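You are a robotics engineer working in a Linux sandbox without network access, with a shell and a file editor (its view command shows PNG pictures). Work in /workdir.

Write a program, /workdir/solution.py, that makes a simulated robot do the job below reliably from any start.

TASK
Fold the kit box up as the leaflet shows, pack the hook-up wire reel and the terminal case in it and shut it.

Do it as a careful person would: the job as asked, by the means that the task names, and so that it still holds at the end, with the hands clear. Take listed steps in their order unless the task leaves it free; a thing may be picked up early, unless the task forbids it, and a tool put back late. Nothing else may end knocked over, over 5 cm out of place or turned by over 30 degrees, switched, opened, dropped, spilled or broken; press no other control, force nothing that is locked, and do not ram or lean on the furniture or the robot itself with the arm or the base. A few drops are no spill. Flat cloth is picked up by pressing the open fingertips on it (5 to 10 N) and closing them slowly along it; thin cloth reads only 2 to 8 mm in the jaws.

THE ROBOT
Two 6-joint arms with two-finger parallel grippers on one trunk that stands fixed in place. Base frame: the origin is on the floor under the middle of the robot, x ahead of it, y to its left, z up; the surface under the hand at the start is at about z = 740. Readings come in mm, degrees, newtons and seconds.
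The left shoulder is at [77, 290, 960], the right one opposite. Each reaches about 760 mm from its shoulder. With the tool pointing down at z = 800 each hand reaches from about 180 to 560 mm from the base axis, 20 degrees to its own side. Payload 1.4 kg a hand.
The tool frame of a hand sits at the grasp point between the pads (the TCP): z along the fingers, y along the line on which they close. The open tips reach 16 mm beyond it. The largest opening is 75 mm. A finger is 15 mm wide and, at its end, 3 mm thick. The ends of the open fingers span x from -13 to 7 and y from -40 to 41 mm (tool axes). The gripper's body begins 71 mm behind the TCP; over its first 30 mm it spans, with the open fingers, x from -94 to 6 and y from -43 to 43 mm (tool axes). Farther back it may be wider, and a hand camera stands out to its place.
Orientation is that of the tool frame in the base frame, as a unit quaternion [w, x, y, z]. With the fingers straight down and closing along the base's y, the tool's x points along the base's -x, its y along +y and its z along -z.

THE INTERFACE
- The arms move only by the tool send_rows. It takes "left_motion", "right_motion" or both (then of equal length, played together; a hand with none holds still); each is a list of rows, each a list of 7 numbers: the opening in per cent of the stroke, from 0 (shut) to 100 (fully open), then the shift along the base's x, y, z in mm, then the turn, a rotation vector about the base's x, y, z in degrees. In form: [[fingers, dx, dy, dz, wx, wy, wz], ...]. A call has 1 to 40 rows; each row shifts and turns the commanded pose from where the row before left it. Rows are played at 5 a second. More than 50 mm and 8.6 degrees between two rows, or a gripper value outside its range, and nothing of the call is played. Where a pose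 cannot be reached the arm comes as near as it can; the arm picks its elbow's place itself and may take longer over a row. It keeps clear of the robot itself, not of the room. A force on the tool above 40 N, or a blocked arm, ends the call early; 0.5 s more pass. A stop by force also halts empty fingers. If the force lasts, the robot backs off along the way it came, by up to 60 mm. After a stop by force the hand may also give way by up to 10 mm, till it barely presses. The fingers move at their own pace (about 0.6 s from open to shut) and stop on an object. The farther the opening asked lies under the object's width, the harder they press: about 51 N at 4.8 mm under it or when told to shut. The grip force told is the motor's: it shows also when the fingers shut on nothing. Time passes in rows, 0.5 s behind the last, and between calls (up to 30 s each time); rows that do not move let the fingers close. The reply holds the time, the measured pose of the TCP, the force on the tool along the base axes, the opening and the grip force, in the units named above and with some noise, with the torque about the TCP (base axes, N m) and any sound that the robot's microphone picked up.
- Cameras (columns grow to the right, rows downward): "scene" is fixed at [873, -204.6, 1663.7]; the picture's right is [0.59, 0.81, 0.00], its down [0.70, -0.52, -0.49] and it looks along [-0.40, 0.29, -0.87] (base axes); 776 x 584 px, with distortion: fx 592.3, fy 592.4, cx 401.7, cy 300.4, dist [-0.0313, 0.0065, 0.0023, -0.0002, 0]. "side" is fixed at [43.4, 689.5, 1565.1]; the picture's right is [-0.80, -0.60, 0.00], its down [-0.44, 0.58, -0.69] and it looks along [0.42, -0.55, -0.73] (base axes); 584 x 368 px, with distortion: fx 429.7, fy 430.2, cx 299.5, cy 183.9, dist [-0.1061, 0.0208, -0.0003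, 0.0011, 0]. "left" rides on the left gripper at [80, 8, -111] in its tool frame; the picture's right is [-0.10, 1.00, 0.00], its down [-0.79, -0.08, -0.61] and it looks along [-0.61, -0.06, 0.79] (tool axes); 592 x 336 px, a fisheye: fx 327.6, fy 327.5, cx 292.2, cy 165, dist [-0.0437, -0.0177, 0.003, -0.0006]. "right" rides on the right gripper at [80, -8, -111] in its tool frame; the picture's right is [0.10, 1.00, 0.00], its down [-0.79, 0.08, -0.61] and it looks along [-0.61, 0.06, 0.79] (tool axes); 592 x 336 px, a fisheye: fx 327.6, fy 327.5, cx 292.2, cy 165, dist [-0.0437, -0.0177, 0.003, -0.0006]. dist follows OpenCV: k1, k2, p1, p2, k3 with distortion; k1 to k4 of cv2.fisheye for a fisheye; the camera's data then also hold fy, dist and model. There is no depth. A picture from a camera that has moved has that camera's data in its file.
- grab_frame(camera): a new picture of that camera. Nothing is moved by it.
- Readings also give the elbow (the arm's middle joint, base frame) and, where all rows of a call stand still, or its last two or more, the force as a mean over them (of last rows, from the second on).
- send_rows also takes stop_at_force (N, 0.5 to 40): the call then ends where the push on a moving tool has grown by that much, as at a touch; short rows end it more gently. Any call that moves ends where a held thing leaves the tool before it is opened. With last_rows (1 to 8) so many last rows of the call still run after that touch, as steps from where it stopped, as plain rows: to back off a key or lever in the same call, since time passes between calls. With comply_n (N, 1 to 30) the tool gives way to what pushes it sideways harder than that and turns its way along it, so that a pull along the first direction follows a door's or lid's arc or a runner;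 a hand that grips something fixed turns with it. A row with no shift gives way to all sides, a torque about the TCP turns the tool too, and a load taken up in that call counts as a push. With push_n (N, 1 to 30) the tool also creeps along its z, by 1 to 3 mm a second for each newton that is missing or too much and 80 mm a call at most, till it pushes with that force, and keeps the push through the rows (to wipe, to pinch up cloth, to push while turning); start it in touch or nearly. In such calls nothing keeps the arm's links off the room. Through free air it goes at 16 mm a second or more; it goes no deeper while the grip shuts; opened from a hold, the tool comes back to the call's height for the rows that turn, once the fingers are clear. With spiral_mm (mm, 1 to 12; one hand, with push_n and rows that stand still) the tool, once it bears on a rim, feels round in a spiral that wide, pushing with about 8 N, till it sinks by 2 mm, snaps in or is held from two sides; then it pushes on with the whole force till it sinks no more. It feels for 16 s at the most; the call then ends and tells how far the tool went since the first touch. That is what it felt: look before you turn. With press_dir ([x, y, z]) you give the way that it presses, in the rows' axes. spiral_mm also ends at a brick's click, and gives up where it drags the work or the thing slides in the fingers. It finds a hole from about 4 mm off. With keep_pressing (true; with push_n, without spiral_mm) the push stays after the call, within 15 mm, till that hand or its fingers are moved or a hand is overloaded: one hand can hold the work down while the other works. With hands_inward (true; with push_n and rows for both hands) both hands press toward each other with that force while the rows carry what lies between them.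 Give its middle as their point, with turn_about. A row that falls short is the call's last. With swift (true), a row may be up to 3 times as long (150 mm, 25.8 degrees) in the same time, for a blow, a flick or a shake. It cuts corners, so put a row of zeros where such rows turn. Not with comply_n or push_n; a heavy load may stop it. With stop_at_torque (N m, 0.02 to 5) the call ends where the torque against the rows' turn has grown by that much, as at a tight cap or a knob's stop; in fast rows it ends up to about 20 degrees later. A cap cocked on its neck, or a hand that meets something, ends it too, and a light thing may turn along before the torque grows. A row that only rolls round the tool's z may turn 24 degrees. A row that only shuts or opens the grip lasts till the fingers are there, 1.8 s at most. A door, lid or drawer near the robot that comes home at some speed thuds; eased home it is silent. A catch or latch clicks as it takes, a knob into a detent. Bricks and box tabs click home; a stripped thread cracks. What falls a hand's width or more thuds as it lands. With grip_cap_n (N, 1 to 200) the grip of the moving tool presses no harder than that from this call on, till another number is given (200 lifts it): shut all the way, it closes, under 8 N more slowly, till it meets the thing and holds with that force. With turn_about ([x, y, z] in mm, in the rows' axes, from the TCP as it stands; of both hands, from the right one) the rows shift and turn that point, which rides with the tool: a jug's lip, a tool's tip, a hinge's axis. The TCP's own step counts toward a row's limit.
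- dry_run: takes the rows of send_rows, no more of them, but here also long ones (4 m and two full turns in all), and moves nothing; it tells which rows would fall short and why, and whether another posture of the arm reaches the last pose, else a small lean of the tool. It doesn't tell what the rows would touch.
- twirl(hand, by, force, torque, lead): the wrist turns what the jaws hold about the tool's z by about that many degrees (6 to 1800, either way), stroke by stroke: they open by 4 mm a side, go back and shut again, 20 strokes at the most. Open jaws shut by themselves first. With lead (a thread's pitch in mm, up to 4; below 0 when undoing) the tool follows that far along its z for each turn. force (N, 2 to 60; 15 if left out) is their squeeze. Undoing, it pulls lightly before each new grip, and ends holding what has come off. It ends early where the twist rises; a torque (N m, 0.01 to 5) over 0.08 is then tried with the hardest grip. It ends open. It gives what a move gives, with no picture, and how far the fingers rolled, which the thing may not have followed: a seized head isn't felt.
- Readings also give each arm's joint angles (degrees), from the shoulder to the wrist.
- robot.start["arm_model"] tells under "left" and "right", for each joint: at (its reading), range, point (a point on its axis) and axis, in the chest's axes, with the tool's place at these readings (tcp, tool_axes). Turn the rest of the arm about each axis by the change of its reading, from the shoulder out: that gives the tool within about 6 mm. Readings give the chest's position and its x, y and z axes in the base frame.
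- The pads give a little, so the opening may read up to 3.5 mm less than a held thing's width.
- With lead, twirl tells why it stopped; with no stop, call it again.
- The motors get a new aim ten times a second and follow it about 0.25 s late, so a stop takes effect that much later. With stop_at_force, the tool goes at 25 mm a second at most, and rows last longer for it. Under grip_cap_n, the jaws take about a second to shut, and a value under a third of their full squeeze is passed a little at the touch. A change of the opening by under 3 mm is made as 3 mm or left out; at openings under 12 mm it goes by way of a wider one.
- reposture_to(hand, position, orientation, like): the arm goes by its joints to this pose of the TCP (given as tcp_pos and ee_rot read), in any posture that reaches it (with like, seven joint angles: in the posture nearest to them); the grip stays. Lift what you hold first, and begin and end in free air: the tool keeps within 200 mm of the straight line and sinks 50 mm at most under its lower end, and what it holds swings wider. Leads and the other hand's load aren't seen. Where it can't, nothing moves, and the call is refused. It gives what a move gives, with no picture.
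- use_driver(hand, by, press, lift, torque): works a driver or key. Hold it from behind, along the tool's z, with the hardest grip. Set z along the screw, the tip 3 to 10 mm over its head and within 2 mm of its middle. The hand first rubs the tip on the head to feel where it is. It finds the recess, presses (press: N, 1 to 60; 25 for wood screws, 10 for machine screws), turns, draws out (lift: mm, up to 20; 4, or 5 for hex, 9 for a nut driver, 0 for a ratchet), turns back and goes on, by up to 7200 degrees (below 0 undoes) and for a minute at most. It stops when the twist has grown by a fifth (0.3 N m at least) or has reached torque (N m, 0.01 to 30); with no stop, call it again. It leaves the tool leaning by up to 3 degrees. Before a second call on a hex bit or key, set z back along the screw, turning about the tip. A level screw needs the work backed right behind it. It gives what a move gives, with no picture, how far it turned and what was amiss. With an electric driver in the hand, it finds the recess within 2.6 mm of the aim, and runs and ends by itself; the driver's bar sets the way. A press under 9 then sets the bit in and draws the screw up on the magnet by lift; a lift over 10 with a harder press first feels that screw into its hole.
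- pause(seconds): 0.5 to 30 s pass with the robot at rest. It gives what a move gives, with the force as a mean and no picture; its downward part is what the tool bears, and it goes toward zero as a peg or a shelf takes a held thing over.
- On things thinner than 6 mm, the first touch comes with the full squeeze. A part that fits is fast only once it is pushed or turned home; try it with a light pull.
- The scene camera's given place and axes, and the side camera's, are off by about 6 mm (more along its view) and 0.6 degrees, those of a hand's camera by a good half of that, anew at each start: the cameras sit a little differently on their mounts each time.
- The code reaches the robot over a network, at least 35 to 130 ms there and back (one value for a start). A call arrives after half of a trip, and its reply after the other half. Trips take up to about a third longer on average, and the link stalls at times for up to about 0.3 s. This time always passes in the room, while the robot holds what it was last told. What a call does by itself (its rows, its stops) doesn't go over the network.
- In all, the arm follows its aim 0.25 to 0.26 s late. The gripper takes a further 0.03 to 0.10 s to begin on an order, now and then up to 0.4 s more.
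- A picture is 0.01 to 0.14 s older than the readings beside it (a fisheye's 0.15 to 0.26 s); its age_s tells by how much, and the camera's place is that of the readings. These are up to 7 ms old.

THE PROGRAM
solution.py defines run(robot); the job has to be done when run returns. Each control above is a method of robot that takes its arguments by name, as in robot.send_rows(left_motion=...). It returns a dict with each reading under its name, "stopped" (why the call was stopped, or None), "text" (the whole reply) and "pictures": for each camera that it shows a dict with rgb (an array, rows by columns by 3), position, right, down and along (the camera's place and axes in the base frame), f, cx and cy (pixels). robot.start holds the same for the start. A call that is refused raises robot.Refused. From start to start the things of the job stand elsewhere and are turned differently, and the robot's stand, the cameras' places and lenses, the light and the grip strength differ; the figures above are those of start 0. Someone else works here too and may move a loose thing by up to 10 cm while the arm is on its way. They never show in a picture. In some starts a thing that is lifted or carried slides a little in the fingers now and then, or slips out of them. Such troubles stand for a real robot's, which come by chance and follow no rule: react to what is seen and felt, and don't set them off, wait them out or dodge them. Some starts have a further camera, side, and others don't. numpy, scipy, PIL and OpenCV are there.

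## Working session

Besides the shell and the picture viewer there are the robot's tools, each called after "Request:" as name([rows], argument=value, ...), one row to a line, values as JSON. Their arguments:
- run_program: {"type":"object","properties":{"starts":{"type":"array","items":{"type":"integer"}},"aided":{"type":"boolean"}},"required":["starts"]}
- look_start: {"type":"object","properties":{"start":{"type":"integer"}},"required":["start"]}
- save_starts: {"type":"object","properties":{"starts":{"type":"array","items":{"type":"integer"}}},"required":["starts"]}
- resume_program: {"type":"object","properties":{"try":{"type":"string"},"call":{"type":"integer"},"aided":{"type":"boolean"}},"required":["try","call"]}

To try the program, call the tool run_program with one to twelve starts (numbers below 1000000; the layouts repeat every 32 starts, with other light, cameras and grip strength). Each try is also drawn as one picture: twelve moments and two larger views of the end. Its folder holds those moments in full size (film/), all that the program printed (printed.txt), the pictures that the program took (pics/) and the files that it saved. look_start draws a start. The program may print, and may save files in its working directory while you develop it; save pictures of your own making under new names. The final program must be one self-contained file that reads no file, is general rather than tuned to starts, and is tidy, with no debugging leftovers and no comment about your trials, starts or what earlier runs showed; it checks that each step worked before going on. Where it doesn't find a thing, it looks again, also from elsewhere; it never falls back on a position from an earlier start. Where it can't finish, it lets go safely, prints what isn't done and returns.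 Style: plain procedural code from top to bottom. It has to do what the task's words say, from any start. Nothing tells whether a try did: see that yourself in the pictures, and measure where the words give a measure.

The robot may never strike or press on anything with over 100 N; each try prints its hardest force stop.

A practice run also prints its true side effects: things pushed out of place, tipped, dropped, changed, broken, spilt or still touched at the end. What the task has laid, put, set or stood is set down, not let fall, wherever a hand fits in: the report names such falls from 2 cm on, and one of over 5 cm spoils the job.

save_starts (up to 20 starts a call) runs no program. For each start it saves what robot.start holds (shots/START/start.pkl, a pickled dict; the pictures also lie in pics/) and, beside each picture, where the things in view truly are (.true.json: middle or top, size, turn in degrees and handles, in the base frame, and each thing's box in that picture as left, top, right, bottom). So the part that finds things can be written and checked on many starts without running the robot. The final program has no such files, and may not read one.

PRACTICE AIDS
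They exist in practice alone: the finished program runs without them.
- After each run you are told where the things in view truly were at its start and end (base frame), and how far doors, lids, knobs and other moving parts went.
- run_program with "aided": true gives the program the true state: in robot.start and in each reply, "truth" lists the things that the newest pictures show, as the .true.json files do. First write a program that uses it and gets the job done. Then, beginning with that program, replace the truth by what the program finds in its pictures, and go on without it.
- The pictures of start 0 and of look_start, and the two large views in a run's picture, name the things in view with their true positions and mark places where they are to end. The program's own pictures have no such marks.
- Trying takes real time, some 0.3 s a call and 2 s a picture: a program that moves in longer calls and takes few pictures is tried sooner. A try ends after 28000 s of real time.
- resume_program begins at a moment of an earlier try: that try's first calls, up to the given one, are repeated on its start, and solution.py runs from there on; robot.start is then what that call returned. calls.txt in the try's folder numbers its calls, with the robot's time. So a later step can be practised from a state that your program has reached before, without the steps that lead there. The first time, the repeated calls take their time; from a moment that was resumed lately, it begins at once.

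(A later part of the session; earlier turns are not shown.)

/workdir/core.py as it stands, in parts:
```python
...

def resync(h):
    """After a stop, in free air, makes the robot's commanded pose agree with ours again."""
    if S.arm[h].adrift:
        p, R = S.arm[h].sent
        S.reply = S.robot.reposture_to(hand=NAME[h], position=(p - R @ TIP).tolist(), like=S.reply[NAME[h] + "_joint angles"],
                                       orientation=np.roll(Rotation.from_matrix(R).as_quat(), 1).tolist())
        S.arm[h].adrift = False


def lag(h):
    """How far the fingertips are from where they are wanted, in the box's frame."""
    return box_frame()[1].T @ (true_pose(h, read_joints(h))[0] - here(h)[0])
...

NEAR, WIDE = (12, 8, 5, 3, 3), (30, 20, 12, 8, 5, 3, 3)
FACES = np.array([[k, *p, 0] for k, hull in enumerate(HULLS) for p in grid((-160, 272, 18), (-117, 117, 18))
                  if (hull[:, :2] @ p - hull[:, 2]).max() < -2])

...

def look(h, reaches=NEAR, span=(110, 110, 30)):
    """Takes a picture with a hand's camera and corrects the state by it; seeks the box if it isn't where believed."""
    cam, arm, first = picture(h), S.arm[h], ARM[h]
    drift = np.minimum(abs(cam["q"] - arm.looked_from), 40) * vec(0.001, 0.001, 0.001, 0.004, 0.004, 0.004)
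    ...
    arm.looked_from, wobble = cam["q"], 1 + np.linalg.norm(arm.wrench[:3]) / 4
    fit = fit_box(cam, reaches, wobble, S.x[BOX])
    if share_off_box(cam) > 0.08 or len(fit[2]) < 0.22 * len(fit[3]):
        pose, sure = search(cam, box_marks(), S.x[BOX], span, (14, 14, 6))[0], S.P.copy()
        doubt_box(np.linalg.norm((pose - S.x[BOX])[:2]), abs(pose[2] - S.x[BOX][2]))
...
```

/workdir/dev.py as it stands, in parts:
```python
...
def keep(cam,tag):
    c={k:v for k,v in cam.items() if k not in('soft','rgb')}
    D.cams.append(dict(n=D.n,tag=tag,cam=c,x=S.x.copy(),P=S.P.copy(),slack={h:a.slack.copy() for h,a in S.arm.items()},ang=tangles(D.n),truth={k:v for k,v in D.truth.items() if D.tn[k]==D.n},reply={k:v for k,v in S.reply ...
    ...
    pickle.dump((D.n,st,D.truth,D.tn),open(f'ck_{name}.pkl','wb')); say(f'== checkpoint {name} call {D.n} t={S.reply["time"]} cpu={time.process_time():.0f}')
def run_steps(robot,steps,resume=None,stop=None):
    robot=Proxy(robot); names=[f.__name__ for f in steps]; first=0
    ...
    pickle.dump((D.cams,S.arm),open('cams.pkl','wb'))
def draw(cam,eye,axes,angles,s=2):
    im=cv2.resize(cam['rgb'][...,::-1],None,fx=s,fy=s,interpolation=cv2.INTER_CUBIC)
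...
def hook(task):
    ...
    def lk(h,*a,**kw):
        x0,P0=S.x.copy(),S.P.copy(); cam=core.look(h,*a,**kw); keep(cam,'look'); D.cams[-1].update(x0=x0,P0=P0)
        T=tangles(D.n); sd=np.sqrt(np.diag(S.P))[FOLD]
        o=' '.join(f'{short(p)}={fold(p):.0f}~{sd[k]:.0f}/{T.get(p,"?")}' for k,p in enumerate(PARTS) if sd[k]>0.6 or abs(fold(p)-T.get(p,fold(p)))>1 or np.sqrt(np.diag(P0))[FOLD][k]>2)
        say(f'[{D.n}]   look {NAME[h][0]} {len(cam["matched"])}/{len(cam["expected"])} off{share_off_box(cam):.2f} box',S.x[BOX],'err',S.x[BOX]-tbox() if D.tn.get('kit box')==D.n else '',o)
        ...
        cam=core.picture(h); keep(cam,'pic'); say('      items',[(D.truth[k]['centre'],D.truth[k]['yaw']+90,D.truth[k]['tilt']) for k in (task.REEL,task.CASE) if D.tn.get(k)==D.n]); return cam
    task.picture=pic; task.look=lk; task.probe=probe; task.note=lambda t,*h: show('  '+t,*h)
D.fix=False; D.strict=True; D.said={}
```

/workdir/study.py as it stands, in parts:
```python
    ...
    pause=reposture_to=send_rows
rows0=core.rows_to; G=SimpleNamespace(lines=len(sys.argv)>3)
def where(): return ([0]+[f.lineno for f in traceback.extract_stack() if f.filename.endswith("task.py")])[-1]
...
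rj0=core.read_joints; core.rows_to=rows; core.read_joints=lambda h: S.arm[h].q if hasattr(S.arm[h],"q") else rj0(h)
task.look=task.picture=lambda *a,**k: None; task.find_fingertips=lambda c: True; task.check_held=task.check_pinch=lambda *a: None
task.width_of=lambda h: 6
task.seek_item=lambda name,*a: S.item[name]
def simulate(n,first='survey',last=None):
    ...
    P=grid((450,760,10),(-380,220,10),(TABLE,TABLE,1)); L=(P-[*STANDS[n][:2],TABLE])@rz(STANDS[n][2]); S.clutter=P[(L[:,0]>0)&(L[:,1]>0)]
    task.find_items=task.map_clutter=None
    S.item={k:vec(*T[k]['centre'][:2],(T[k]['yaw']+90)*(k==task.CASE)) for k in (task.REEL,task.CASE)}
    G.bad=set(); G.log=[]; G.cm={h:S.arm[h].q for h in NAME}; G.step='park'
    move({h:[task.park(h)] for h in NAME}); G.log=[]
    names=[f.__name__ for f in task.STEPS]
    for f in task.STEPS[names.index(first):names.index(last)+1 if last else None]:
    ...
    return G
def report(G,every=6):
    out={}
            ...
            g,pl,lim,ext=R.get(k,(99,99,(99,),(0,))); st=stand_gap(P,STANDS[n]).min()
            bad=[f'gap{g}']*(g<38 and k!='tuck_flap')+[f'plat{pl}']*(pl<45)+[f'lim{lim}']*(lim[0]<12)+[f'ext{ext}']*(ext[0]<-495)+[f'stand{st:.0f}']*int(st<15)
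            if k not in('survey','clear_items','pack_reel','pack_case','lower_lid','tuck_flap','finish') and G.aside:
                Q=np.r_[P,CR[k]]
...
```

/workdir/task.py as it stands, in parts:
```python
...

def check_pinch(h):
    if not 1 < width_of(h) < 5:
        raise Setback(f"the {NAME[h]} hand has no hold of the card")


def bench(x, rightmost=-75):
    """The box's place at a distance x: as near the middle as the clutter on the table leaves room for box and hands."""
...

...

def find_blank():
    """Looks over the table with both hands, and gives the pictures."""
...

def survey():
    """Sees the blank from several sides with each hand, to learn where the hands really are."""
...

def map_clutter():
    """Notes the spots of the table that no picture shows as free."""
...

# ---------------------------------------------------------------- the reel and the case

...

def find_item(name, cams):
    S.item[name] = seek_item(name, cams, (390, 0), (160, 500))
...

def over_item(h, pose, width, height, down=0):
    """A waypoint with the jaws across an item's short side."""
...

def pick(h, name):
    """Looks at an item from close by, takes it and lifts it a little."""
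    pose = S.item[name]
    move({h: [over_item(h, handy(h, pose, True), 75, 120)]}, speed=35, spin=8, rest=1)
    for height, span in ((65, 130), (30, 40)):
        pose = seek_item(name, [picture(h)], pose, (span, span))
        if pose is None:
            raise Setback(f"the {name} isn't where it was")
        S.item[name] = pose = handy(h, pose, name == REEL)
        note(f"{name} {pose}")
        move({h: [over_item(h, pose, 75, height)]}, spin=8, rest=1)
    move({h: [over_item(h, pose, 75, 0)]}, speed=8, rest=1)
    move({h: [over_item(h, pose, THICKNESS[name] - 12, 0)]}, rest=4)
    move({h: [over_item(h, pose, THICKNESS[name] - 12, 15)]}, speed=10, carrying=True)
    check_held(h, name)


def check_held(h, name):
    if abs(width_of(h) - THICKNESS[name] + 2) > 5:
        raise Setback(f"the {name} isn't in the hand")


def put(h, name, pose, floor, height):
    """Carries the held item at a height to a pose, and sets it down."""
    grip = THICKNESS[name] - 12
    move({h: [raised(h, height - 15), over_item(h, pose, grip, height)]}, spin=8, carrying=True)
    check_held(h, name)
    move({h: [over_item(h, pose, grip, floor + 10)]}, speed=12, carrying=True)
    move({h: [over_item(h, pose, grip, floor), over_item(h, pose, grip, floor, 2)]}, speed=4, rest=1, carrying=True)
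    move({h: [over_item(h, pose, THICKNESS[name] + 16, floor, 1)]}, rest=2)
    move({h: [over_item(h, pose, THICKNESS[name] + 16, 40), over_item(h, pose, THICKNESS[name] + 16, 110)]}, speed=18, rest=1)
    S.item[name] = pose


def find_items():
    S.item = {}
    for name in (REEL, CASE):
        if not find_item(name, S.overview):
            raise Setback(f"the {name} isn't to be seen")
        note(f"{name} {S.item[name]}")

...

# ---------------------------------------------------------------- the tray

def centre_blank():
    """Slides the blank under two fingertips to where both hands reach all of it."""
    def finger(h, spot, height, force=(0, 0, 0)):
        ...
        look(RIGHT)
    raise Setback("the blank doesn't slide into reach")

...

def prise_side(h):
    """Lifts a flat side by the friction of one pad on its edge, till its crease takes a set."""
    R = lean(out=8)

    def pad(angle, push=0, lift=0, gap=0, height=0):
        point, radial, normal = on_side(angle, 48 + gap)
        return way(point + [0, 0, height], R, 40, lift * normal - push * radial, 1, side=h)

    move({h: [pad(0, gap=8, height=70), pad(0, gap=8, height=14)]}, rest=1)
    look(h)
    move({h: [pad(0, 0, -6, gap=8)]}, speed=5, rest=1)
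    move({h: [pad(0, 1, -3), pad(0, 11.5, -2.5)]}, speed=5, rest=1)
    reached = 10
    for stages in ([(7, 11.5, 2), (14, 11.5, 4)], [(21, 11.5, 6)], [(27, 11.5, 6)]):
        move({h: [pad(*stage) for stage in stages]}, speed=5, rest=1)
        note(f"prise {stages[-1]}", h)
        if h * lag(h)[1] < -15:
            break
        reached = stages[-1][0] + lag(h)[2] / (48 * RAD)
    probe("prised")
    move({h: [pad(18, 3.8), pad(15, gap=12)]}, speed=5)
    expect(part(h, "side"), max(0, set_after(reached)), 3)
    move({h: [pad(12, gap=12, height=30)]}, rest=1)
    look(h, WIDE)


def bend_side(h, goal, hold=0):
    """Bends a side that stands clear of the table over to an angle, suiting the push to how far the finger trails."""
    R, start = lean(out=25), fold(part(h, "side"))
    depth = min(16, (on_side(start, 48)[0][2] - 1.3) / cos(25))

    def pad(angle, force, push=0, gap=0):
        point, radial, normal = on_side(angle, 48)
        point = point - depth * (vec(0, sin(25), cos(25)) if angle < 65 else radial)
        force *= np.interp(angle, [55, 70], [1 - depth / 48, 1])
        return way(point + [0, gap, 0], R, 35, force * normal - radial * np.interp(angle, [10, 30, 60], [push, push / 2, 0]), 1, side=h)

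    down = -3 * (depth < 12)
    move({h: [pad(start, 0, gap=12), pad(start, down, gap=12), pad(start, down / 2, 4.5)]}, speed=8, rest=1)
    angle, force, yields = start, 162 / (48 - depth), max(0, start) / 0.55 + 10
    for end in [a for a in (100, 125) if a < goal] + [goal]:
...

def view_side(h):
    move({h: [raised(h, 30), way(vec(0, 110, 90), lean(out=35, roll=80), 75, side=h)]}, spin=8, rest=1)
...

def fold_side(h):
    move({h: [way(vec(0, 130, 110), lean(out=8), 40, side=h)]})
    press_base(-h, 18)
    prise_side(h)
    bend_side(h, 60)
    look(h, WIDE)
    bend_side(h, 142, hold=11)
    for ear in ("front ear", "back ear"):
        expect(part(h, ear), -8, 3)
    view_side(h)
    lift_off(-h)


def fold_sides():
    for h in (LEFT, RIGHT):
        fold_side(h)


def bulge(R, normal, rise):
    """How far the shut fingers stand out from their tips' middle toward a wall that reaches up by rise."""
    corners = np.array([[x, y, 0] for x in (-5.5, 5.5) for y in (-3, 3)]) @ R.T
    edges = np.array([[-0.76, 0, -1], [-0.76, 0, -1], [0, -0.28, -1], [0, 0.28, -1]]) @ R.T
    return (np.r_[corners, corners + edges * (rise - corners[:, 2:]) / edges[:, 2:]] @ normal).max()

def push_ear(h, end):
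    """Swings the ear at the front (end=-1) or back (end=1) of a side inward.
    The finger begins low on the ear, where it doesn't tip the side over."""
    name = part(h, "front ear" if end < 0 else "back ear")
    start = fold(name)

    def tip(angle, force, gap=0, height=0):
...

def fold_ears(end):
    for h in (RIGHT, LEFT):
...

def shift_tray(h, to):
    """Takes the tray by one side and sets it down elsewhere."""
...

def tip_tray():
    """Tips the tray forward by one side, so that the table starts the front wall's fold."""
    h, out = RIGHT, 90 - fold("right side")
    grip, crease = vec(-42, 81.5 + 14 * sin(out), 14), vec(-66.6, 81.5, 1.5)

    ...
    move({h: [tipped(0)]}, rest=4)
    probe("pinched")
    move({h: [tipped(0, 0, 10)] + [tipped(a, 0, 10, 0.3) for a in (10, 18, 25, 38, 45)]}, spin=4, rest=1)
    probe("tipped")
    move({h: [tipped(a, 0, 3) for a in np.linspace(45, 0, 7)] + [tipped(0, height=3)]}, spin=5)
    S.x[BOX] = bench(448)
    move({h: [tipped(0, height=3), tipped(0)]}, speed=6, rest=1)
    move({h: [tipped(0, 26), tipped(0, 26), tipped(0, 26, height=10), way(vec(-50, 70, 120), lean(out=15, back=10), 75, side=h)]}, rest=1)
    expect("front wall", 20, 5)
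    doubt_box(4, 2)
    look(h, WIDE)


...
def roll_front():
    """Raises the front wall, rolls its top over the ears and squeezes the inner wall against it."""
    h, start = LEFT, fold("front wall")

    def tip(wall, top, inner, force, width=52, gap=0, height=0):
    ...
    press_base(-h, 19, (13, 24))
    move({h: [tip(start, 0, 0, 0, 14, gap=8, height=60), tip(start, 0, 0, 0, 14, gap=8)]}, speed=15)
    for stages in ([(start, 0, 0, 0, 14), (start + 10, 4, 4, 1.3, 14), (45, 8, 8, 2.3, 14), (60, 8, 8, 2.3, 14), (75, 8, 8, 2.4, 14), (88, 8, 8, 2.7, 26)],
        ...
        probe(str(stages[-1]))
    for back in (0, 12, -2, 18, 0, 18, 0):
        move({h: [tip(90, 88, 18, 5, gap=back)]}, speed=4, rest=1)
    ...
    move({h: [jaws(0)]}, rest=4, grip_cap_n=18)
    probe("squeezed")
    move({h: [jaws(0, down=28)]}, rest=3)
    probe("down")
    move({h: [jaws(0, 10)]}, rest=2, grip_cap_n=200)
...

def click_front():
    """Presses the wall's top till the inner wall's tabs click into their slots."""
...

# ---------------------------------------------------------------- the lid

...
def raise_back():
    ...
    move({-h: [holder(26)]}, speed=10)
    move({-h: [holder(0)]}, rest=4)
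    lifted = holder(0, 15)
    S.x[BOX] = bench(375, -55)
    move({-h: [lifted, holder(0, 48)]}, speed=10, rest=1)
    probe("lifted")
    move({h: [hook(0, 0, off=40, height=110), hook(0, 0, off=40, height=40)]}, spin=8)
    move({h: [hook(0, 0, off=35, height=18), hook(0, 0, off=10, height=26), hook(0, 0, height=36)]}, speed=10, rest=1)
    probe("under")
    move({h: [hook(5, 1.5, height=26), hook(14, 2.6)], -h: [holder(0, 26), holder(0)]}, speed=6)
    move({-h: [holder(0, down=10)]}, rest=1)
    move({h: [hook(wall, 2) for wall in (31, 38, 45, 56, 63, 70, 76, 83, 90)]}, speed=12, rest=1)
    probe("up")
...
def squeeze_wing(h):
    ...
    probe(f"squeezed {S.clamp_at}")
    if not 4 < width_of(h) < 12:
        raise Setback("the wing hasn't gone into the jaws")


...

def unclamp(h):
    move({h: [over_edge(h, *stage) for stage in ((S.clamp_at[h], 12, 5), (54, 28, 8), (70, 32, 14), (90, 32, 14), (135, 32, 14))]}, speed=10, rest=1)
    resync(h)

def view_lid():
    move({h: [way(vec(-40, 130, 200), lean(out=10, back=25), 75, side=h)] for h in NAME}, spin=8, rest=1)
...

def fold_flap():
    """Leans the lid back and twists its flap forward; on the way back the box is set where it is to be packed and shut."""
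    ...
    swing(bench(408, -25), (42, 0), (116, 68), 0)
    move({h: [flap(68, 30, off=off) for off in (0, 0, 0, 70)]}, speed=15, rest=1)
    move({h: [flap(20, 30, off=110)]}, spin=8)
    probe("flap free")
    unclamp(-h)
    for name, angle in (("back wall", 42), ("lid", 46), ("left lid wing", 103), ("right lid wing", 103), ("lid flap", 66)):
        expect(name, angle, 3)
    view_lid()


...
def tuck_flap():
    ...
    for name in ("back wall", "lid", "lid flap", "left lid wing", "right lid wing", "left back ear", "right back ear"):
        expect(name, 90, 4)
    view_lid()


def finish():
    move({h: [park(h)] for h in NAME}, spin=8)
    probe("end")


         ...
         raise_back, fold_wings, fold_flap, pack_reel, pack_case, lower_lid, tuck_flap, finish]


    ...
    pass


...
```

View /workdir/v.png

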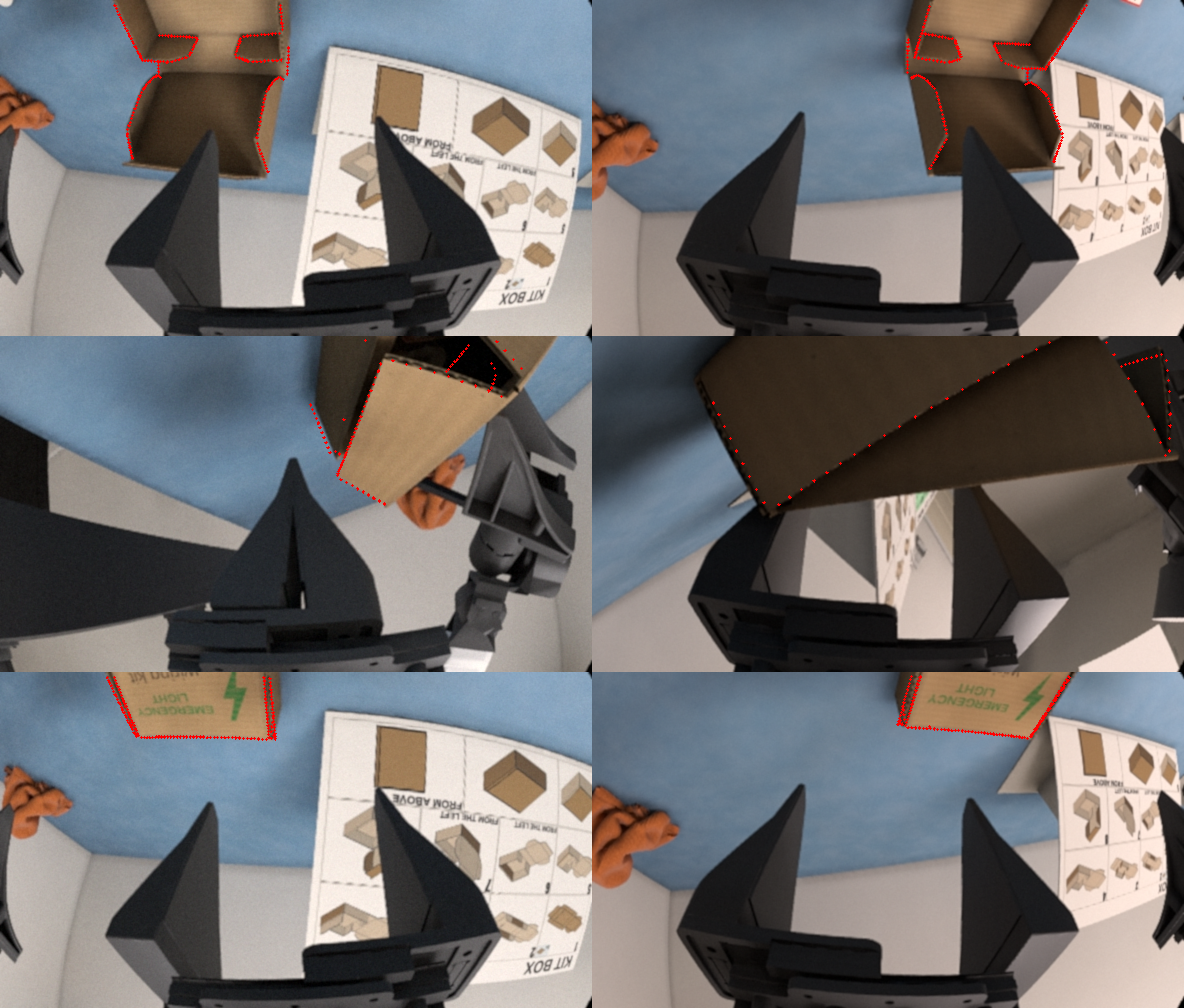

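```bash
cd /workdir; python3 - <<'E'
s=open('core.py').read()
s=s.replace('''        S.reply = S.robot.reposture_to(hand=NAME[h], position=(p - R @ TIP).tolist(), like=S.reply[NAME[h] + "_joint angles"],
                                       orientation=np.roll(Rotation.from_matrix(R).as_quat(), 1).tolist())
        S.arm[h].adrift = False
''','''        try:
            S.reply = S.robot.reposture_to(hand=NAME[h], position=(p - R @ TIP).tolist(), like=S.reply[NAME[h] + "_joint angles"],
                                           orientation=np.roll(Rotation.from_matrix(R).as_quat(), 1).tolist())
            S.arm[h].adrift = False
        except S.robot.Refused:
            pass
''')
s=s.replace('''def look(h, reaches=NEAR, span=(110, 110, 30)):
    """Takes a picture with a hand's camera and corrects the state by it; seeks the box if it isn't where believed."""
''','''def reconsider(cam, name):
    """Tries a crease at all angles, and keeps the one that best suits a picture."""
    fits, k = [], PARTS.index(name)
    for angle in range(0, 110, 15):
        expect(name, angle, 10)
        x, _, matched, expected = fit_box(cam, WIDE, 1, S.x[BOX])
        fits.append((len(matched) - 0.2 * len(expected), x[FOLD][k]))
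    expect(name, max(fits)[1], 5)


def look(h, reaches=NEAR, unsure=()):
    """Takes a picture with a hand's camera and corrects the state by it; seeks the box if it isn't where believed."""
''')
s=s.replace('''    fit = fit_box(cam, reaches, wobble, S.x[BOX])
    if share_off_box''','''    if unsure:
        S.x[BOX] = search(cam, box_marks(), S.x[BOX], SPAN, (14, 14, 6))[0]
    for name in unsure:
        reconsider(cam, name)
    fit = fit_box(cam, reaches, wobble, S.x[BOX])
    if share_off_box''')
s=s.replace("search(cam, box_marks(), S.x[BOX], span, (14, 14, 6))[0], S.P.copy()","search(cam, box_marks(), S.x[BOX], SPAN, (14, 14, 6))[0], S.P.copy()")
s=s.replace('''NEAR, WIDE = (12, 8, 5, 3, 3), (30, 20, 12, 8, 5, 3, 3)
''','''NEAR, WIDE = (12, 8, 5, 3, 3), (30, 20, 12, 8, 5, 3, 3)
SPAN = (112, 112, 30)
''')
open('core.py','w').write(s)

s=open('task.py').read()
def cut(a,b,new):
    global s
    i=s.index(a); j=s.index(b,i); s=s[:i]+new+s[j:]
def rep(a,b):
    global s
    assert s.count(a)==1,(a,s.count(a)); s=s.replace(a,b)

cut('def check_pinch(h):','def bench(','''def check(holds, trouble):
    if not holds:
        raise Setback(trouble)


def check_pinch(h):
    check(1 < width_of(h) < 5, f"the {NAME[h]} hand has no hold of the card")


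def withdraw():
    """Sets down what the hands hold, lets go, and takes them up and clear."""
    paths = {}
    for h in NAME:
        (p, R), width, idle = true_pose(h, read_joints(h)), S.arm[h].width, np.zeros(6)
        holds = width_of(h) > width + 1
        p, free = p - [0, 0, S.aloft * holds], min(75, width_of(h) + 22) if holds else width
        out = p + 45 * np.maximum(-R[:, 2], [-1, -1, 0.3])
        paths[h] = [(p, R, width, idle), *[(p, R, free, idle)] * 4, (out, R, free, idle), (vec(*out[:2], max(out[2], 900)), R, free, idle)]
    S.aloft = 0
    move(paths, speed=12)
    for h in NAME:
        resync(h)
    move({h: [park(h)] for h in NAME}, spin=8)


''')
cut('def find_blank():','def survey():','''LOOKOUTS = ((280, 300, 930), (260, 130, 980)), ((370, 400, 950), (400, 130, 980))


def look_round(spots):
    """Pictures of the table from both hands."""
    cams = []
    for spot in spots:
        move({h: [way(vec(*spot), DOWN, 75, side=h, frame=ROOM)] for h in NAME}, speed=35, spin=8, rest=1)
        cams += [picture(h) for h in NAME]
    return cams


def view_box(unsure=()):
    """Looks at the whole box with both hands."""
    frame = vec(*np.clip(S.x[BOX][:2], (385, -50), (450, 30)), TABLE), np.eye(3)
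    move({h: [way(vec(-95, 115, 175), lean(out=10, back=25), 75, side=h, frame=frame)] for h in NAME}, spin=8, rest=1)
    doubt_box(6, 3)
    for h in NAME:
        resync(h)
    nearer = RIGHT if unsure and "right" in unsure[0] else LEFT
    look(nearer, WIDE, unsure)
    look(-nearer, WIDE)


def find_blank():
    S.x[BOX] = 420, 0, 0
    doubt_box(100, 30)
    for spots in LOOKOUTS:
        pose, score = max((search(cam, box_marks(), S.x[BOX], (180, 270, 60), (18, 18, 7.5)) for cam in look_round(spots)),
                          key=lambda found: found[1])
        if score > 0.4:
            S.x[BOX] = pose
            look(LEFT, WIDE)
            look(RIGHT, WIDE)
            return
    raise GiveUp("the blank isn't to be seen")


''')
cut('def map_clutter():','# ---------------------------------------------------------------- the reel and','')
cut('def find_item(name, cams):','def over_item(','''def find_items(names=(REEL, CASE)):
    """Looks round for items, and gives the pictures."""
    cams = []
    for spots in LOOKOUTS:
        cams += look_round(spots)
        S.item.update({name: seek_item(name, cams, (390, 0), (180, 520)) for name in names})
        if all(S.item[name] is not None for name in names):
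            return cams
    raise GiveUp(f"the {' or the '.join(names)} isn't to be seen")


def map_table():
    """Finds the items, and notes the other spots of the table that no picture shows as free."""
    spots = grid((450, 760, 10), (-380, 220, 10), (TABLE, TABLE, 1))
    free = np.max([seen_at(cam, cam["table"] + cam["card"], spots[None])[0] for cam in find_items()], 0) > 0.4
    for pose in S.item.values():
        free |= np.linalg.norm(spots[:, :2] - pose[:2], axis=1) < 60
    S.clutter = spots[~free]
    note(f"{S.item} clutter {len(S.clutter)} bench {bench(345)} {bench(448)}")


''')
cut('def pick(h, name):','# ---------------------------------------------------------------- the tray','''def pick(h, name):
    """Goes down on an item step by step, following it if it moves; takes it and lifts it a little."""
    pose, S.item[name] = S.item[name], None
    move({-h: [park(-h)], h: [raised(h, 0), over_item(h, handy(h, pose, True), 75, 120)][1:]}, speed=35, spin=8, rest=1)
    heights = [120, 65, 30, 0]
    for _ in range(8):
        seen = seek_item(name, [picture(h)], pose, (120, 120))
        check(seen is not None, f"the {name} isn't where it was")
        if np.linalg.norm((seen - pose)[:2]) < 0.15 * heights[0] + 2:
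            heights.pop(0)
        pose = handy(h, seen, name == REEL)
        note(f"{name} {pose} {heights}")
        move({h: [over_item(h, pose, 75, heights[0])]}, speed=25 if heights[0] else 8, spin=8, rest=1)
        if not heights[0]:
            break
    move({h: [over_item(h, pose, THICKNESS[name] - 12, heights[0])]}, rest=4)
    check_held(h, name)
    move({h: [over_item(h, pose, THICKNESS[name] - 12, 15)]}, speed=10, carrying=True)


def check_held(h, name):
    check(abs(width_of(h) - THICKNESS[name] + 2) < 5, f"the {name} isn't in the hand")


def put(h, name, pose, floor, height):
    """Carries the held item at a height to a pose, and sets it down."""
    grip, S.aloft = THICKNESS[name] - 12, height - floor
    move({h: [raised(h, height - 15), over_item(h, pose, grip, height)]}, spin=8, carrying=True)
    check_held(h, name)
    S.aloft = 0
    move({h: [over_item(h, pose, grip, floor + 10)]}, speed=12, carrying=True)
    move({h: [over_item(h, pose, grip, floor), over_item(h, pose, grip, floor, 2)]}, speed=4, rest=1, carrying=True)
    move({h: [over_item(h, pose, THICKNESS[name] + 16, floor, 1)]}, rest=2)
    move({h: [over_item(h, pose, THICKNESS[name] + 16, 40), over_item(h, pose, 75, 110)]}, speed=18, rest=1)
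    S.item[name] = seek_item(name, [picture(h)], pose, (60, 60))
    check(S.item[name] is not None, f"the {name} isn't where it was put")


def hand_for(name):
    if S.item[name] is None:
        find_items([name])
    return LEFT if S.item[name][1] > S.x[BOX][1] else RIGHT


def clear_item(name):
    """Moves an item out of the way of the blank and the hands."""
    h = hand_for(name)
    aside = max(h * bench(345)[1], h * bench(448)[1], h * S.x[BOX][1] - 15) + 235
    if h * S.item[name][1] < aside - 10 or S.item[name][0] > 345:
        pick(h, name)
        put(h, name, handy(h, vec(300, h * (aside + 15)), True), 0, 30)
        move({h: [park(h)]}, speed=35, spin=8)


def in_box(name):
    return rz(-S.x[BOX][2])[:2, :2] @ (S.item[name] - S.x[BOX])[:2]


def packed(name):
    """Whether an item lies in the box, clear of where the wings and the flap come down."""
    return np.all(abs(in_box(name) - [5, 0]) < [28, 43])


def pack(name, other):
    h = hand_for(name)
    if not packed(name):
        half = -np.sign(in_box(other)[1]) if packed(other) else h
        pick(h, name)
        origin, B = box_frame()
        put(h, name, vec(*(origin + B @ vec(0, 31 * half, 0))[:2], S.x[BOX][2]), 3, 64)
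        note(f"packed {in_box(name)}")
    check(packed(name), f"the {name} doesn't lie in its place")


''')
rep('''    raise Setback("the blank doesn't slide into reach")''','''    raise Setback("the blank doesn't slide into reach")''')
cut('def prise_side(h):','def view_side(h):','''def prise_side(h):
    """Lifts a flat side by the friction of one pad on its edge, till its crease takes a set."""
    R, start = lean(out=8), max(0, fold(part(h, "side")))
    low = on_side(start, 48)[0][2]

    def pad(angle, push=0, lift=0, gap=0, height=0):
        point, radial, normal = on_side(angle, 48)
        return way(point + [0, gap, height - low], R, 55, lift * normal - push * radial, 1, side=h)

    move({h: [pad(start, gap=7, height=60), pad(start, gap=7, height=14)]}, rest=1)
    look(h)
    move({h: [pad(start, gap=7, height=4), pad(start, 0, -5, gap=7)]}, speed=4, ramp=2.5, rest=1)
    low -= np.clip(lag(h)[2], -4, 2)
    move({h: [pad(start, 0, -2, gap=7), pad(start, 2, -2), pad(start, 4.5, -2)]}, speed=3, ramp=1.5, rest=2)
    note(f"in {low:.1f}", h)
    move({h: [pad(start, 4.5, -8), pad(start, 11.5, -6), pad(start, 11.5)]}, ramp=2.5, rest=1)
    note("seated", h)
    reached = start / 0.55 + 10
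    for stages in ([(start + 7, 2), (start + 14, 4)], [(start + 21, 6)], [(start + 28, 6)], [(38, 5)]):
        if h * lag(h)[1] < -15:
            break
        move({h: [pad(angle, 11.5, lift) for angle, lift in stages]}, speed=5, rest=1)
        note(f"prise {stages[-1]}", h)
        if h * lag(h)[1] > -15:
            reached = max(reached, stages[-1][0] + lag(h)[2] / (48 * RAD))
    probe("prised")
    back = set_after(reached)
    move({h: [pad((back + reached) / 2, 3.8), pad(back + 3, gap=12, height=3)]}, speed=5)
    expect(part(h, "side"), back, 3)
    move({h: [pad(back, gap=12, height=30)]}, rest=1)
    look(h, WIDE)


def bend_side(h, goal, hold=0):
    """Bends a side that stands clear of the table over to an angle, suiting the push to how far the finger trails."""
    R, start = lean(out=25), fold(part(h, "side"))
    depth = min(16, (on_side(start, 48)[0][2] - 3.5) / cos(25))

    def pad(angle, force, push=0, gap=0, height=0):
        point, radial, normal = on_side(angle, 48)
        point = point - depth * (vec(0, sin(25), cos(25)) if angle < 65 else radial)
        force *= np.interp(angle, [55, 70], [1 - depth / 48, 1])
        return way(point + [0, gap, height], R, 35, force * normal - radial * np.interp(angle, [10, 30, 60], [push, push / 2, 0]), 1, side=h)

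    move({h: [pad(start, 0, gap=12, height=12)]}, speed=12)
    move({h: [pad(start, 0, gap=12), pad(start, 0), pad(start, 0, 4.5)]}, speed=4, ramp=2, rest=1)
    note("under", h)
    angle, force, yields = start, 162 / (48 - depth), max(0, start) / 0.55 + 10
    for end in [a for a in (100, 125) if start + 10 < a < goal] + [goal]:
        arc = np.linspace(angle, end, int((end - angle) / 10) + 2)[1:]
        move({h: [pad(a, force * min(1, (a - start) / (yields - start)), 4.5) for a in arc]}, speed=7, rest=1)
        trail = -lag(h) @ box_frame()[1].T @ unit(here(h)[3][:3])
        note(f"swing {end:.0f} force {force:.1f} trail {trail:.1f}", h)
        check(abs(trail) < 15, "the finger has lost the side")
        angle, force = end, max(0.3, force + 0.1 * trail)
    if hold:
        move({h: [pad(goal, hold)]}, ramp=2)
        S.robot.pause(seconds=7)
    probe("over")
    back = set_after(goal) * (1.16 if hold else 1)
    move({h: [pad(a, 180 / (48 - depth) * (a - back) / (goal - back)) for a in np.linspace(goal, back, 5)[1:]] + [pad(back - 8, 0, gap=12)]}, speed=12)
    expect(part(h, "side"), back, 5)


''')
cut('def fold_side(h):','def bulge(','''def fold_side(h):
    name = part(h, "side")
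    S.unsure = [name]
    centre_blank()
    move({h: [way(vec(0, 130, 110), lean(out=8), 40, side=h)]})
    press_base(-h, 18)
    for _ in range(4):
        if fold(name) < 9.5:
            prise_side(h)
    check(fold(name) >= 9.5, f"the {name} doesn't come off the table")
    if fold(name) < 22:
        bend_side(h, 60)
        look(h, WIDE)
    bend_side(h, 142, hold=11)
    for ear in ("front ear", "back ear"):
        expect(part(h, ear), -8, 3)
    view_side(h)
    lift_off(-h)
    check(fold(name) > 81, f"the {name} doesn't stay up")


''')
rep('''    centre_blank()
    move({h: [way(vec(0, 130, 110), lean(out=8), 40, side=h)]})''','''    move({h: [way(vec(0, 130, 110), lean(out=8), 40, side=h)]})''')
cut('def fold_ears(end):','def shift_tray(','''def fold_ear(h, end):
    name = part(h, "front ear" if end < 0 else "back ear")
    S.unsure = [name]
    move({h: [way(vec(0, 130, 110), lean(out=27), 0, side=h)]})
    press_base(-h, 14)
    push_ear(h, end, name)
    right_side(h)
    view_side(h)
    lift_off(-h)
    check(fold(name) > 80, f"the {name} doesn't stay in")


''')
rep('def push_ear(h, end):','def push_ear(h, end, name):')
rep('''    name = part(h, "front ear" if end < 0 else "back ear")
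    start = fold(name)
''','''    start = fold(name)
''')
cut('def shift_tray(','def tip_tray(','''def shift_tray(x, rightmost=-75):
    """Takes the tray by one side and sets it down at a distance x."""
    h, out, to = RIGHT, 90 - fold("right side"), bench(x, rightmost)

    def jaws(width, height=0):
        return way(vec(0, 81.5 + (20 + height) * sin(out), 20 + height), lean(out=out, back=10), width, side=h)

    move({-h: [park(-h)], h: [jaws(26, 100)]}, spin=8)
    move({h: [jaws(26, 50)]}, rest=1)
    look(h)
    move({h: [jaws(26)]}, speed=10)
    move({h: [jaws(0)]}, rest=4)
    check_pinch(h)
    lifted = jaws(0, 3)
    S.x[BOX] = to
    move({h: [lifted, jaws(0, 3), jaws(0)]}, speed=8, rest=1, carrying=True)
    move({h: [jaws(26), jaws(26), jaws(26, 10), jaws(26, 100)]}, rest=1)
    doubt_box(3, 2)
    look(h, WIDE)
    check(np.all(abs(S.x[BOX] - to) < [15, 15, 7]), "the tray isn't in its place")


''')
rep('''    h, out = RIGHT, 90 - fold("right side")
    grip, crease''','''    h, out, S.unsure = RIGHT, 90 - fold("right side"), ["front wall"]
    grip, crease''')
rep('''    probe("pinched")
    move({h: [tipped(0, 0, 10)]''','''    check_pinch(h)
    move({h: [tipped(0, 0, 10)]''')
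rep('''    probe("tipped")
''','''    probe("tipped")
    check_pinch(h)
''')
rep('''    expect("front wall", 20, 5)
    doubt_box(4, 2)
    look(h, WIDE)
''','''    expect("front wall", 20, 2)
    doubt_box(4, 2)
    look(h, WIDE)
    check(fold("front wall") > 12, "the front wall doesn't stand off the table")
''')
rep('''    h, start = LEFT, fold("front wall")
''','''    h, S.unsure = LEFT, ["front wall", "wall top", "inner wall"]
    start = [fold(name) for name in S.unsure]
''')
cut('''    move({h: [tip(start, 0, 0, 0, 14, gap=8, height=60)''','''    for back in (0, 12''','''    move({h: [tip(*start, 0, 14, gap=8, height=60), tip(*start, 0, 14, gap=8)]}, speed=15)
    for stages in ([(*start, 0, 14), (30, 4, 4, 1.3, 14), (45, 8, 8, 2.3, 14), (60, 8, 8, 2.3, 14), (75, 8, 8, 2.4, 14), (88, 8, 8, 2.7, 26)],
                   [(90, 15, 10, 4.2, 38), (90, 35, 12, 4.2)], [(90, 52, 15, 4.2, 52, 3), (90, 68, 19, 4.2, 52, 3)]):
        move({h: [tip(*np.maximum(stage[:3], start), *stage[3:]) for stage in stages]}, speed=5, rest=1)
        probe(str(stages[-1]))
''')
rep('''    probe("squeezed")
    move({h: [jaws(0, down=28)]}''','''    probe("squeezed")
    doubled = 6 < width_of(h) < 14
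    move({h: [jaws(0, down=28 * doubled)]}''')
rep('''    resync(h)
    for name, angle in (("front wall", 90), ("wall top", 77)''','''    resync(h)
    check(doubled, "the inner wall hasn't come down inside")
    for name, angle in (("front wall", 90), ("wall top", 77)''')
cut('def click_front():','# ---------------------------------------------------------------- the lid','''def lock_front():
    """Rolls the front wall and presses its top till both tabs of the inner wall have clicked into their slots."""
    h, S.clicks = LEFT, 0

    def tip(v, z, down=0):
        return way(vec(-61, v, z), lean(out=12, roll=90), 0, (0, 0, -down), side=h)

    roll_front()
    for v in (0, -40, 40):
        move({h: [tip(v, 110), tip(v, 65)]}, spin=8)
        move({h: [tip(v, 53), tip(v, 52, 20)]}, speed=4, rest=3)
        probe("pressed")
        move({h: [tip(v, 52), tip(v, 110)]}, rest=1)
        doubt_box(6, 3)
        if S.clicks >= 2:
            break
        look(h, WIDE)
    check(S.clicks >= 2, "the tabs haven't clicked home")
    for name in S.unsure:
        expect(name, 90, 1)
    view_box()


''')
rep('''    move({-h: [holder(0)]}, rest=4)
    lifted = holder(0, 15)
    S.x[BOX] = bench(375, -55)
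    move({-h: [lifted, holder(0, 48)]}, speed=10, rest=1)
    probe("lifted")
''','''    move({-h: [holder(0)]}, rest=4)
    check_pinch(-h)
    lifted = holder(0, 15)
    S.x[BOX], S.aloft, S.unsure = bench(375, -55), 45, ["back wall"]
    move({-h: [lifted, holder(0, 48)]}, speed=10, rest=1, carrying=True)
    probe("lifted")
''')
rep('''    move({-h: [holder(0, down=10)]}, rest=1)
''','''    S.aloft = 0
    move({-h: [holder(0, down=10)]}, rest=1)
''')
rep('''    if not 4 < width_of(h) < 12:
        raise Setback("the wing hasn't gone into the jaws")
''','''    check(3.5 < width_of(h) < 12, "the wing hasn't gone into the jaws")
''')
cut('def view_lid():','def fold_flap():','''def square_wing(h):
    """Takes a squeezed wing by its faces and bends it back to a right angle."""
    unclamp(h)
    move({h: [on_wing(h, WALL, LID, 102, 26, off=50)]}, spin=8)
    move({h: [on_wing(h, WALL, LID, 102, 26)]}, speed=10, rest=1)
    probe("astride")
    move({h: [on_wing(h, WALL, LID, 102, 0)]}, rest=4)
    move({h: [on_wing(h, WALL, LID, 91, 0, bend=-0.04)]}, spin=4, rest=2)
    probe("squared")
    move({h: [on_wing(h, WALL, LID, 94, 26, off=off) for off in (0, 0, 0, 55)]}, speed=15, rest=1)
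    resync(h)


''')
rep('''    unclamp(h)
    move({h: [flap(0, 50, off=100)''','''    square_wing(h)
    move({h: [flap(0, 50, off=100)''')
rep('''    move({h: [flap(68, 30, off=off) for off in (0, 0, 0, 70)]}, speed=15, rest=1)
    move({h: [flap(20, 30, off=110)]}, spin=8)
    probe("flap free")
    unclamp(-h)
    for name, angle in (("back wall", 42), ("lid", 46), ("left lid wing", 103), ("right lid wing", 103), ("lid flap", 66)):
        expect(name, angle, 3)
    view_lid()
''','''    square_wing(-h)
    move({-h: [park(-h)]}, spin=8)
    move({h: [flap(68, 30, off=off) for off in (0, 0, 0, 70)]}, speed=15, rest=1)
    probe("flap free")
    for name, angle in (("back wall", 42), ("lid", 46), ("left lid wing", 95), ("right lid wing", 95), ("lid flap", 66)):
        expect(name, angle, 6)
    view_box()
''')
rep('''        expect(name, 90, 4)
    view_lid()
''','''        expect(name, 90, 3)


def shut_lid():
    S.unsure = ["back wall", "lid"]
    view_box()
    lower_lid()
    tuck_flap()
    view_box()
    check(abs(fold("back wall") + fold("lid") - 180) < 8, "the lid doesn't stay shut")
''')
s=s[:s.index('def finish():')]+'''def finish():
    move({h: [park(h)] for h in NAME}, spin=8)
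    probe("end")


def attempt(tries, step, *args):
    """Carries out a step; after a setback it lets go, looks afresh and tries again."""
    S.unsure = []
    for again in range(tries):
        try:
            if again:
                withdraw()
                view_box(S.unsure)
            return step(*args)
        except Setback as trouble:
            setback(trouble)
    raise GiveUp("it went wrong too often")


JOB = [(1, find_blank), (3, survey), (2, map_table), (4, clear_item, REEL), (4, clear_item, CASE), (3, centre_blank),
       (4, fold_side, LEFT), (4, fold_side, RIGHT), (3, fold_ear, RIGHT, 1), (3, fold_ear, LEFT, 1), (3, shift_tray, 425),
       (3, fold_ear, RIGHT, -1), (3, fold_ear, LEFT, -1), (3, tip_tray), (3, lock_front),
       (2, raise_back), (1, fold_wings), (1, fold_flap), (4, pack, REEL, CASE), (4, pack, CASE, REEL), (3, shut_lid), (1, finish)]


def setback(trouble):
    print(trouble)


def probe(tag):
    pass


def note(*a):
    pass
'''
rep("h: [raised(h, 0), over_item(h, handy(h, pose, True), 75, 120)][1:]}","h: [over_item(h, handy(h, pose, True), 75, 120)]}")
open('task.py','w').write(s)

s=open('dev.py').read()
i=s.index('def run_steps'); j=s.index('def draw')
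s=s[:i]+'''def job_names(job): return [f.__name__+''.join({1:'L',-1:'R'}.get(a,str(a)[-4:]) if i==0 else {1:'b',-1:'f'}.get(a,'') for i,a in enumerate(args)) for _,f,*args in job]
def run_steps(robot,job,resume=None,stop=None):
    import task
    robot=Proxy(robot); names=job_names(job); first=0
    if resume:
        run,name=resume[:2]; D.n,st,D.truth,D.tn=pickle.load(open(f'/workdir/runs/{run}/ck_{name}.pkl','rb')); vars(S).update(st); S.robot=robot
        for k,v in dict(clicks=0,aloft=0,unsure=[]).items(): vars(S).setdefault(k,v)
        first=names.index(resume[2]) if len(resume)>2 else names.index(name)+1
    else:
        set_up(robot)
        for t in robot.start.get('truth',[]): D.truth[t['name']]=t; D.tn[t['name']]=0
    try:
        for name,step in list(zip(names,job))[first:]:
            task.attempt(*step); checkpoint(name)
            if name==stop: break
    except Exception as e:
        say("FAILED",repr(e),[f"{f.name}:{f.lineno}" for f in traceback.extract_tb(e.__traceback__)][1:])
        if isinstance(e,GiveUp):
            try: task.withdraw()
            except Setback as e: say('withdraw failed',e)
    D.said.clear(); truth('scene')
    pickle.dump((D.cams,S.arm),open('cams.pkl','wb'))
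'''+s[j:]
s=s.replace("    task.picture=pic;","    def setback(e): say(f'[{D.n}] SETBACK',e,[f'{f.name}:{f.lineno}' for f in traceback.extract_tb(e.__traceback__)][1:]); truth('scene',tag='setback')\n    task.setback=setback; task.picture=pic;")
s=s.replace("x0,P0=S.x.copy(),S.P.copy(); cam=core.look(h,*a,**kw); keep(cam,'look'); D.cams[-1].update(x0=x0,P0=P0)",
"x0,P0=S.x.copy(),S.P.copy()\n        try: cam=core.look(h,*a,**kw)\n        finally: keep(D.last,'look'); D.cams[-1].update(x0=x0,P0=P0)")
s=s.replace("D.fix=False;","_picture=core.picture\ndef _pic(h):\n    D.last=_picture(h); return D.last\ncore.picture=_pic\nD.fix=False;")
s=s.replace("if k not in('soft','rgb')}","if k not in('soft','rgb','table','card','white','red')}")
open('dev.py','w').write(s)
s=open('study.py').read()
s=s.replace("task.check_held=task.check_pinch=lambda *a: None","task.check=lambda *a: None")
s=s.replace("task.seek_item=lambda name,*a: S.item[name]","task.seek_item=lambda name,cams,mid,*a: vec(*mid)\nfrom dev import job_names\nFake.start['text']='heard: click'")
s=s.replace("    task.find_items=task.map_clutter=None\n","")
s=s[:s.index("    names=[f.__name__")]+'''    names=job_names(task.JOB)
    for G.step,(_,f,*args) in list(zip(names,task.JOB))[names.index(first):names.index(last)+1 if last else None]:
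        if G.step!='map_table': f(*args)
        if G.step=='clear_itemcase': G.aside=list(S.item.values())
    return G
'''+s[s.index("def report"):]
s=s.replace("('survey','clear_items','pack_reel','pack_case','lower_lid','tuck_flap','finish')","('survey','clear_itemreel','clear_itemcase','packreel','packcase','shut_lid','finish')").replace(" and k!='tuck_flap'","").replace("(k==task.CASE)) for k","(k==task.CASE)) for k")
s=s.replace("if k not in('survey'","if k.split(':')[0] not in('survey'").replace("G=SimpleNamespace(lines=len(sys.argv)>3)","G=SimpleNamespace(lines=len(sys.argv)>3,aside=None)")
open('study.py','w').write(s)
E
python3 -c "
import task,dev; print(dev.job_names(task.JOB))"; time python3 study.py "[0,16]" finish lines
```

```text
['find_blank', 'survey', 'map_table', 'clear_itemreel', 'clear_itemcase', 'centre_blank', 'fold_sideL', 'fold_sideR', 'fold_earRb', 'fold_earLb', 'shift_tray425', 'fold_earRf', 'fold_earLf', 'tip_tray', 'lock_front', 'raise_back', 'fold_wings', 'fold_flap', 'packreel', 'packcase', 'shut_lid', 'finish']
0 -15.0 -15.0 [] fold_flap:713:gap9 fold_flap:718:gap25 fold_flap:716:gap33 shut_lid:812:gap21
16 -15.0 -15.0 [] fold_flap:712:gap34 fold_flap:713:gap17 fold_flap:718:gap28 shut_lid:812:gap20
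real	0m19.212s
user	0m19.211s
sys	0m0.155s
```

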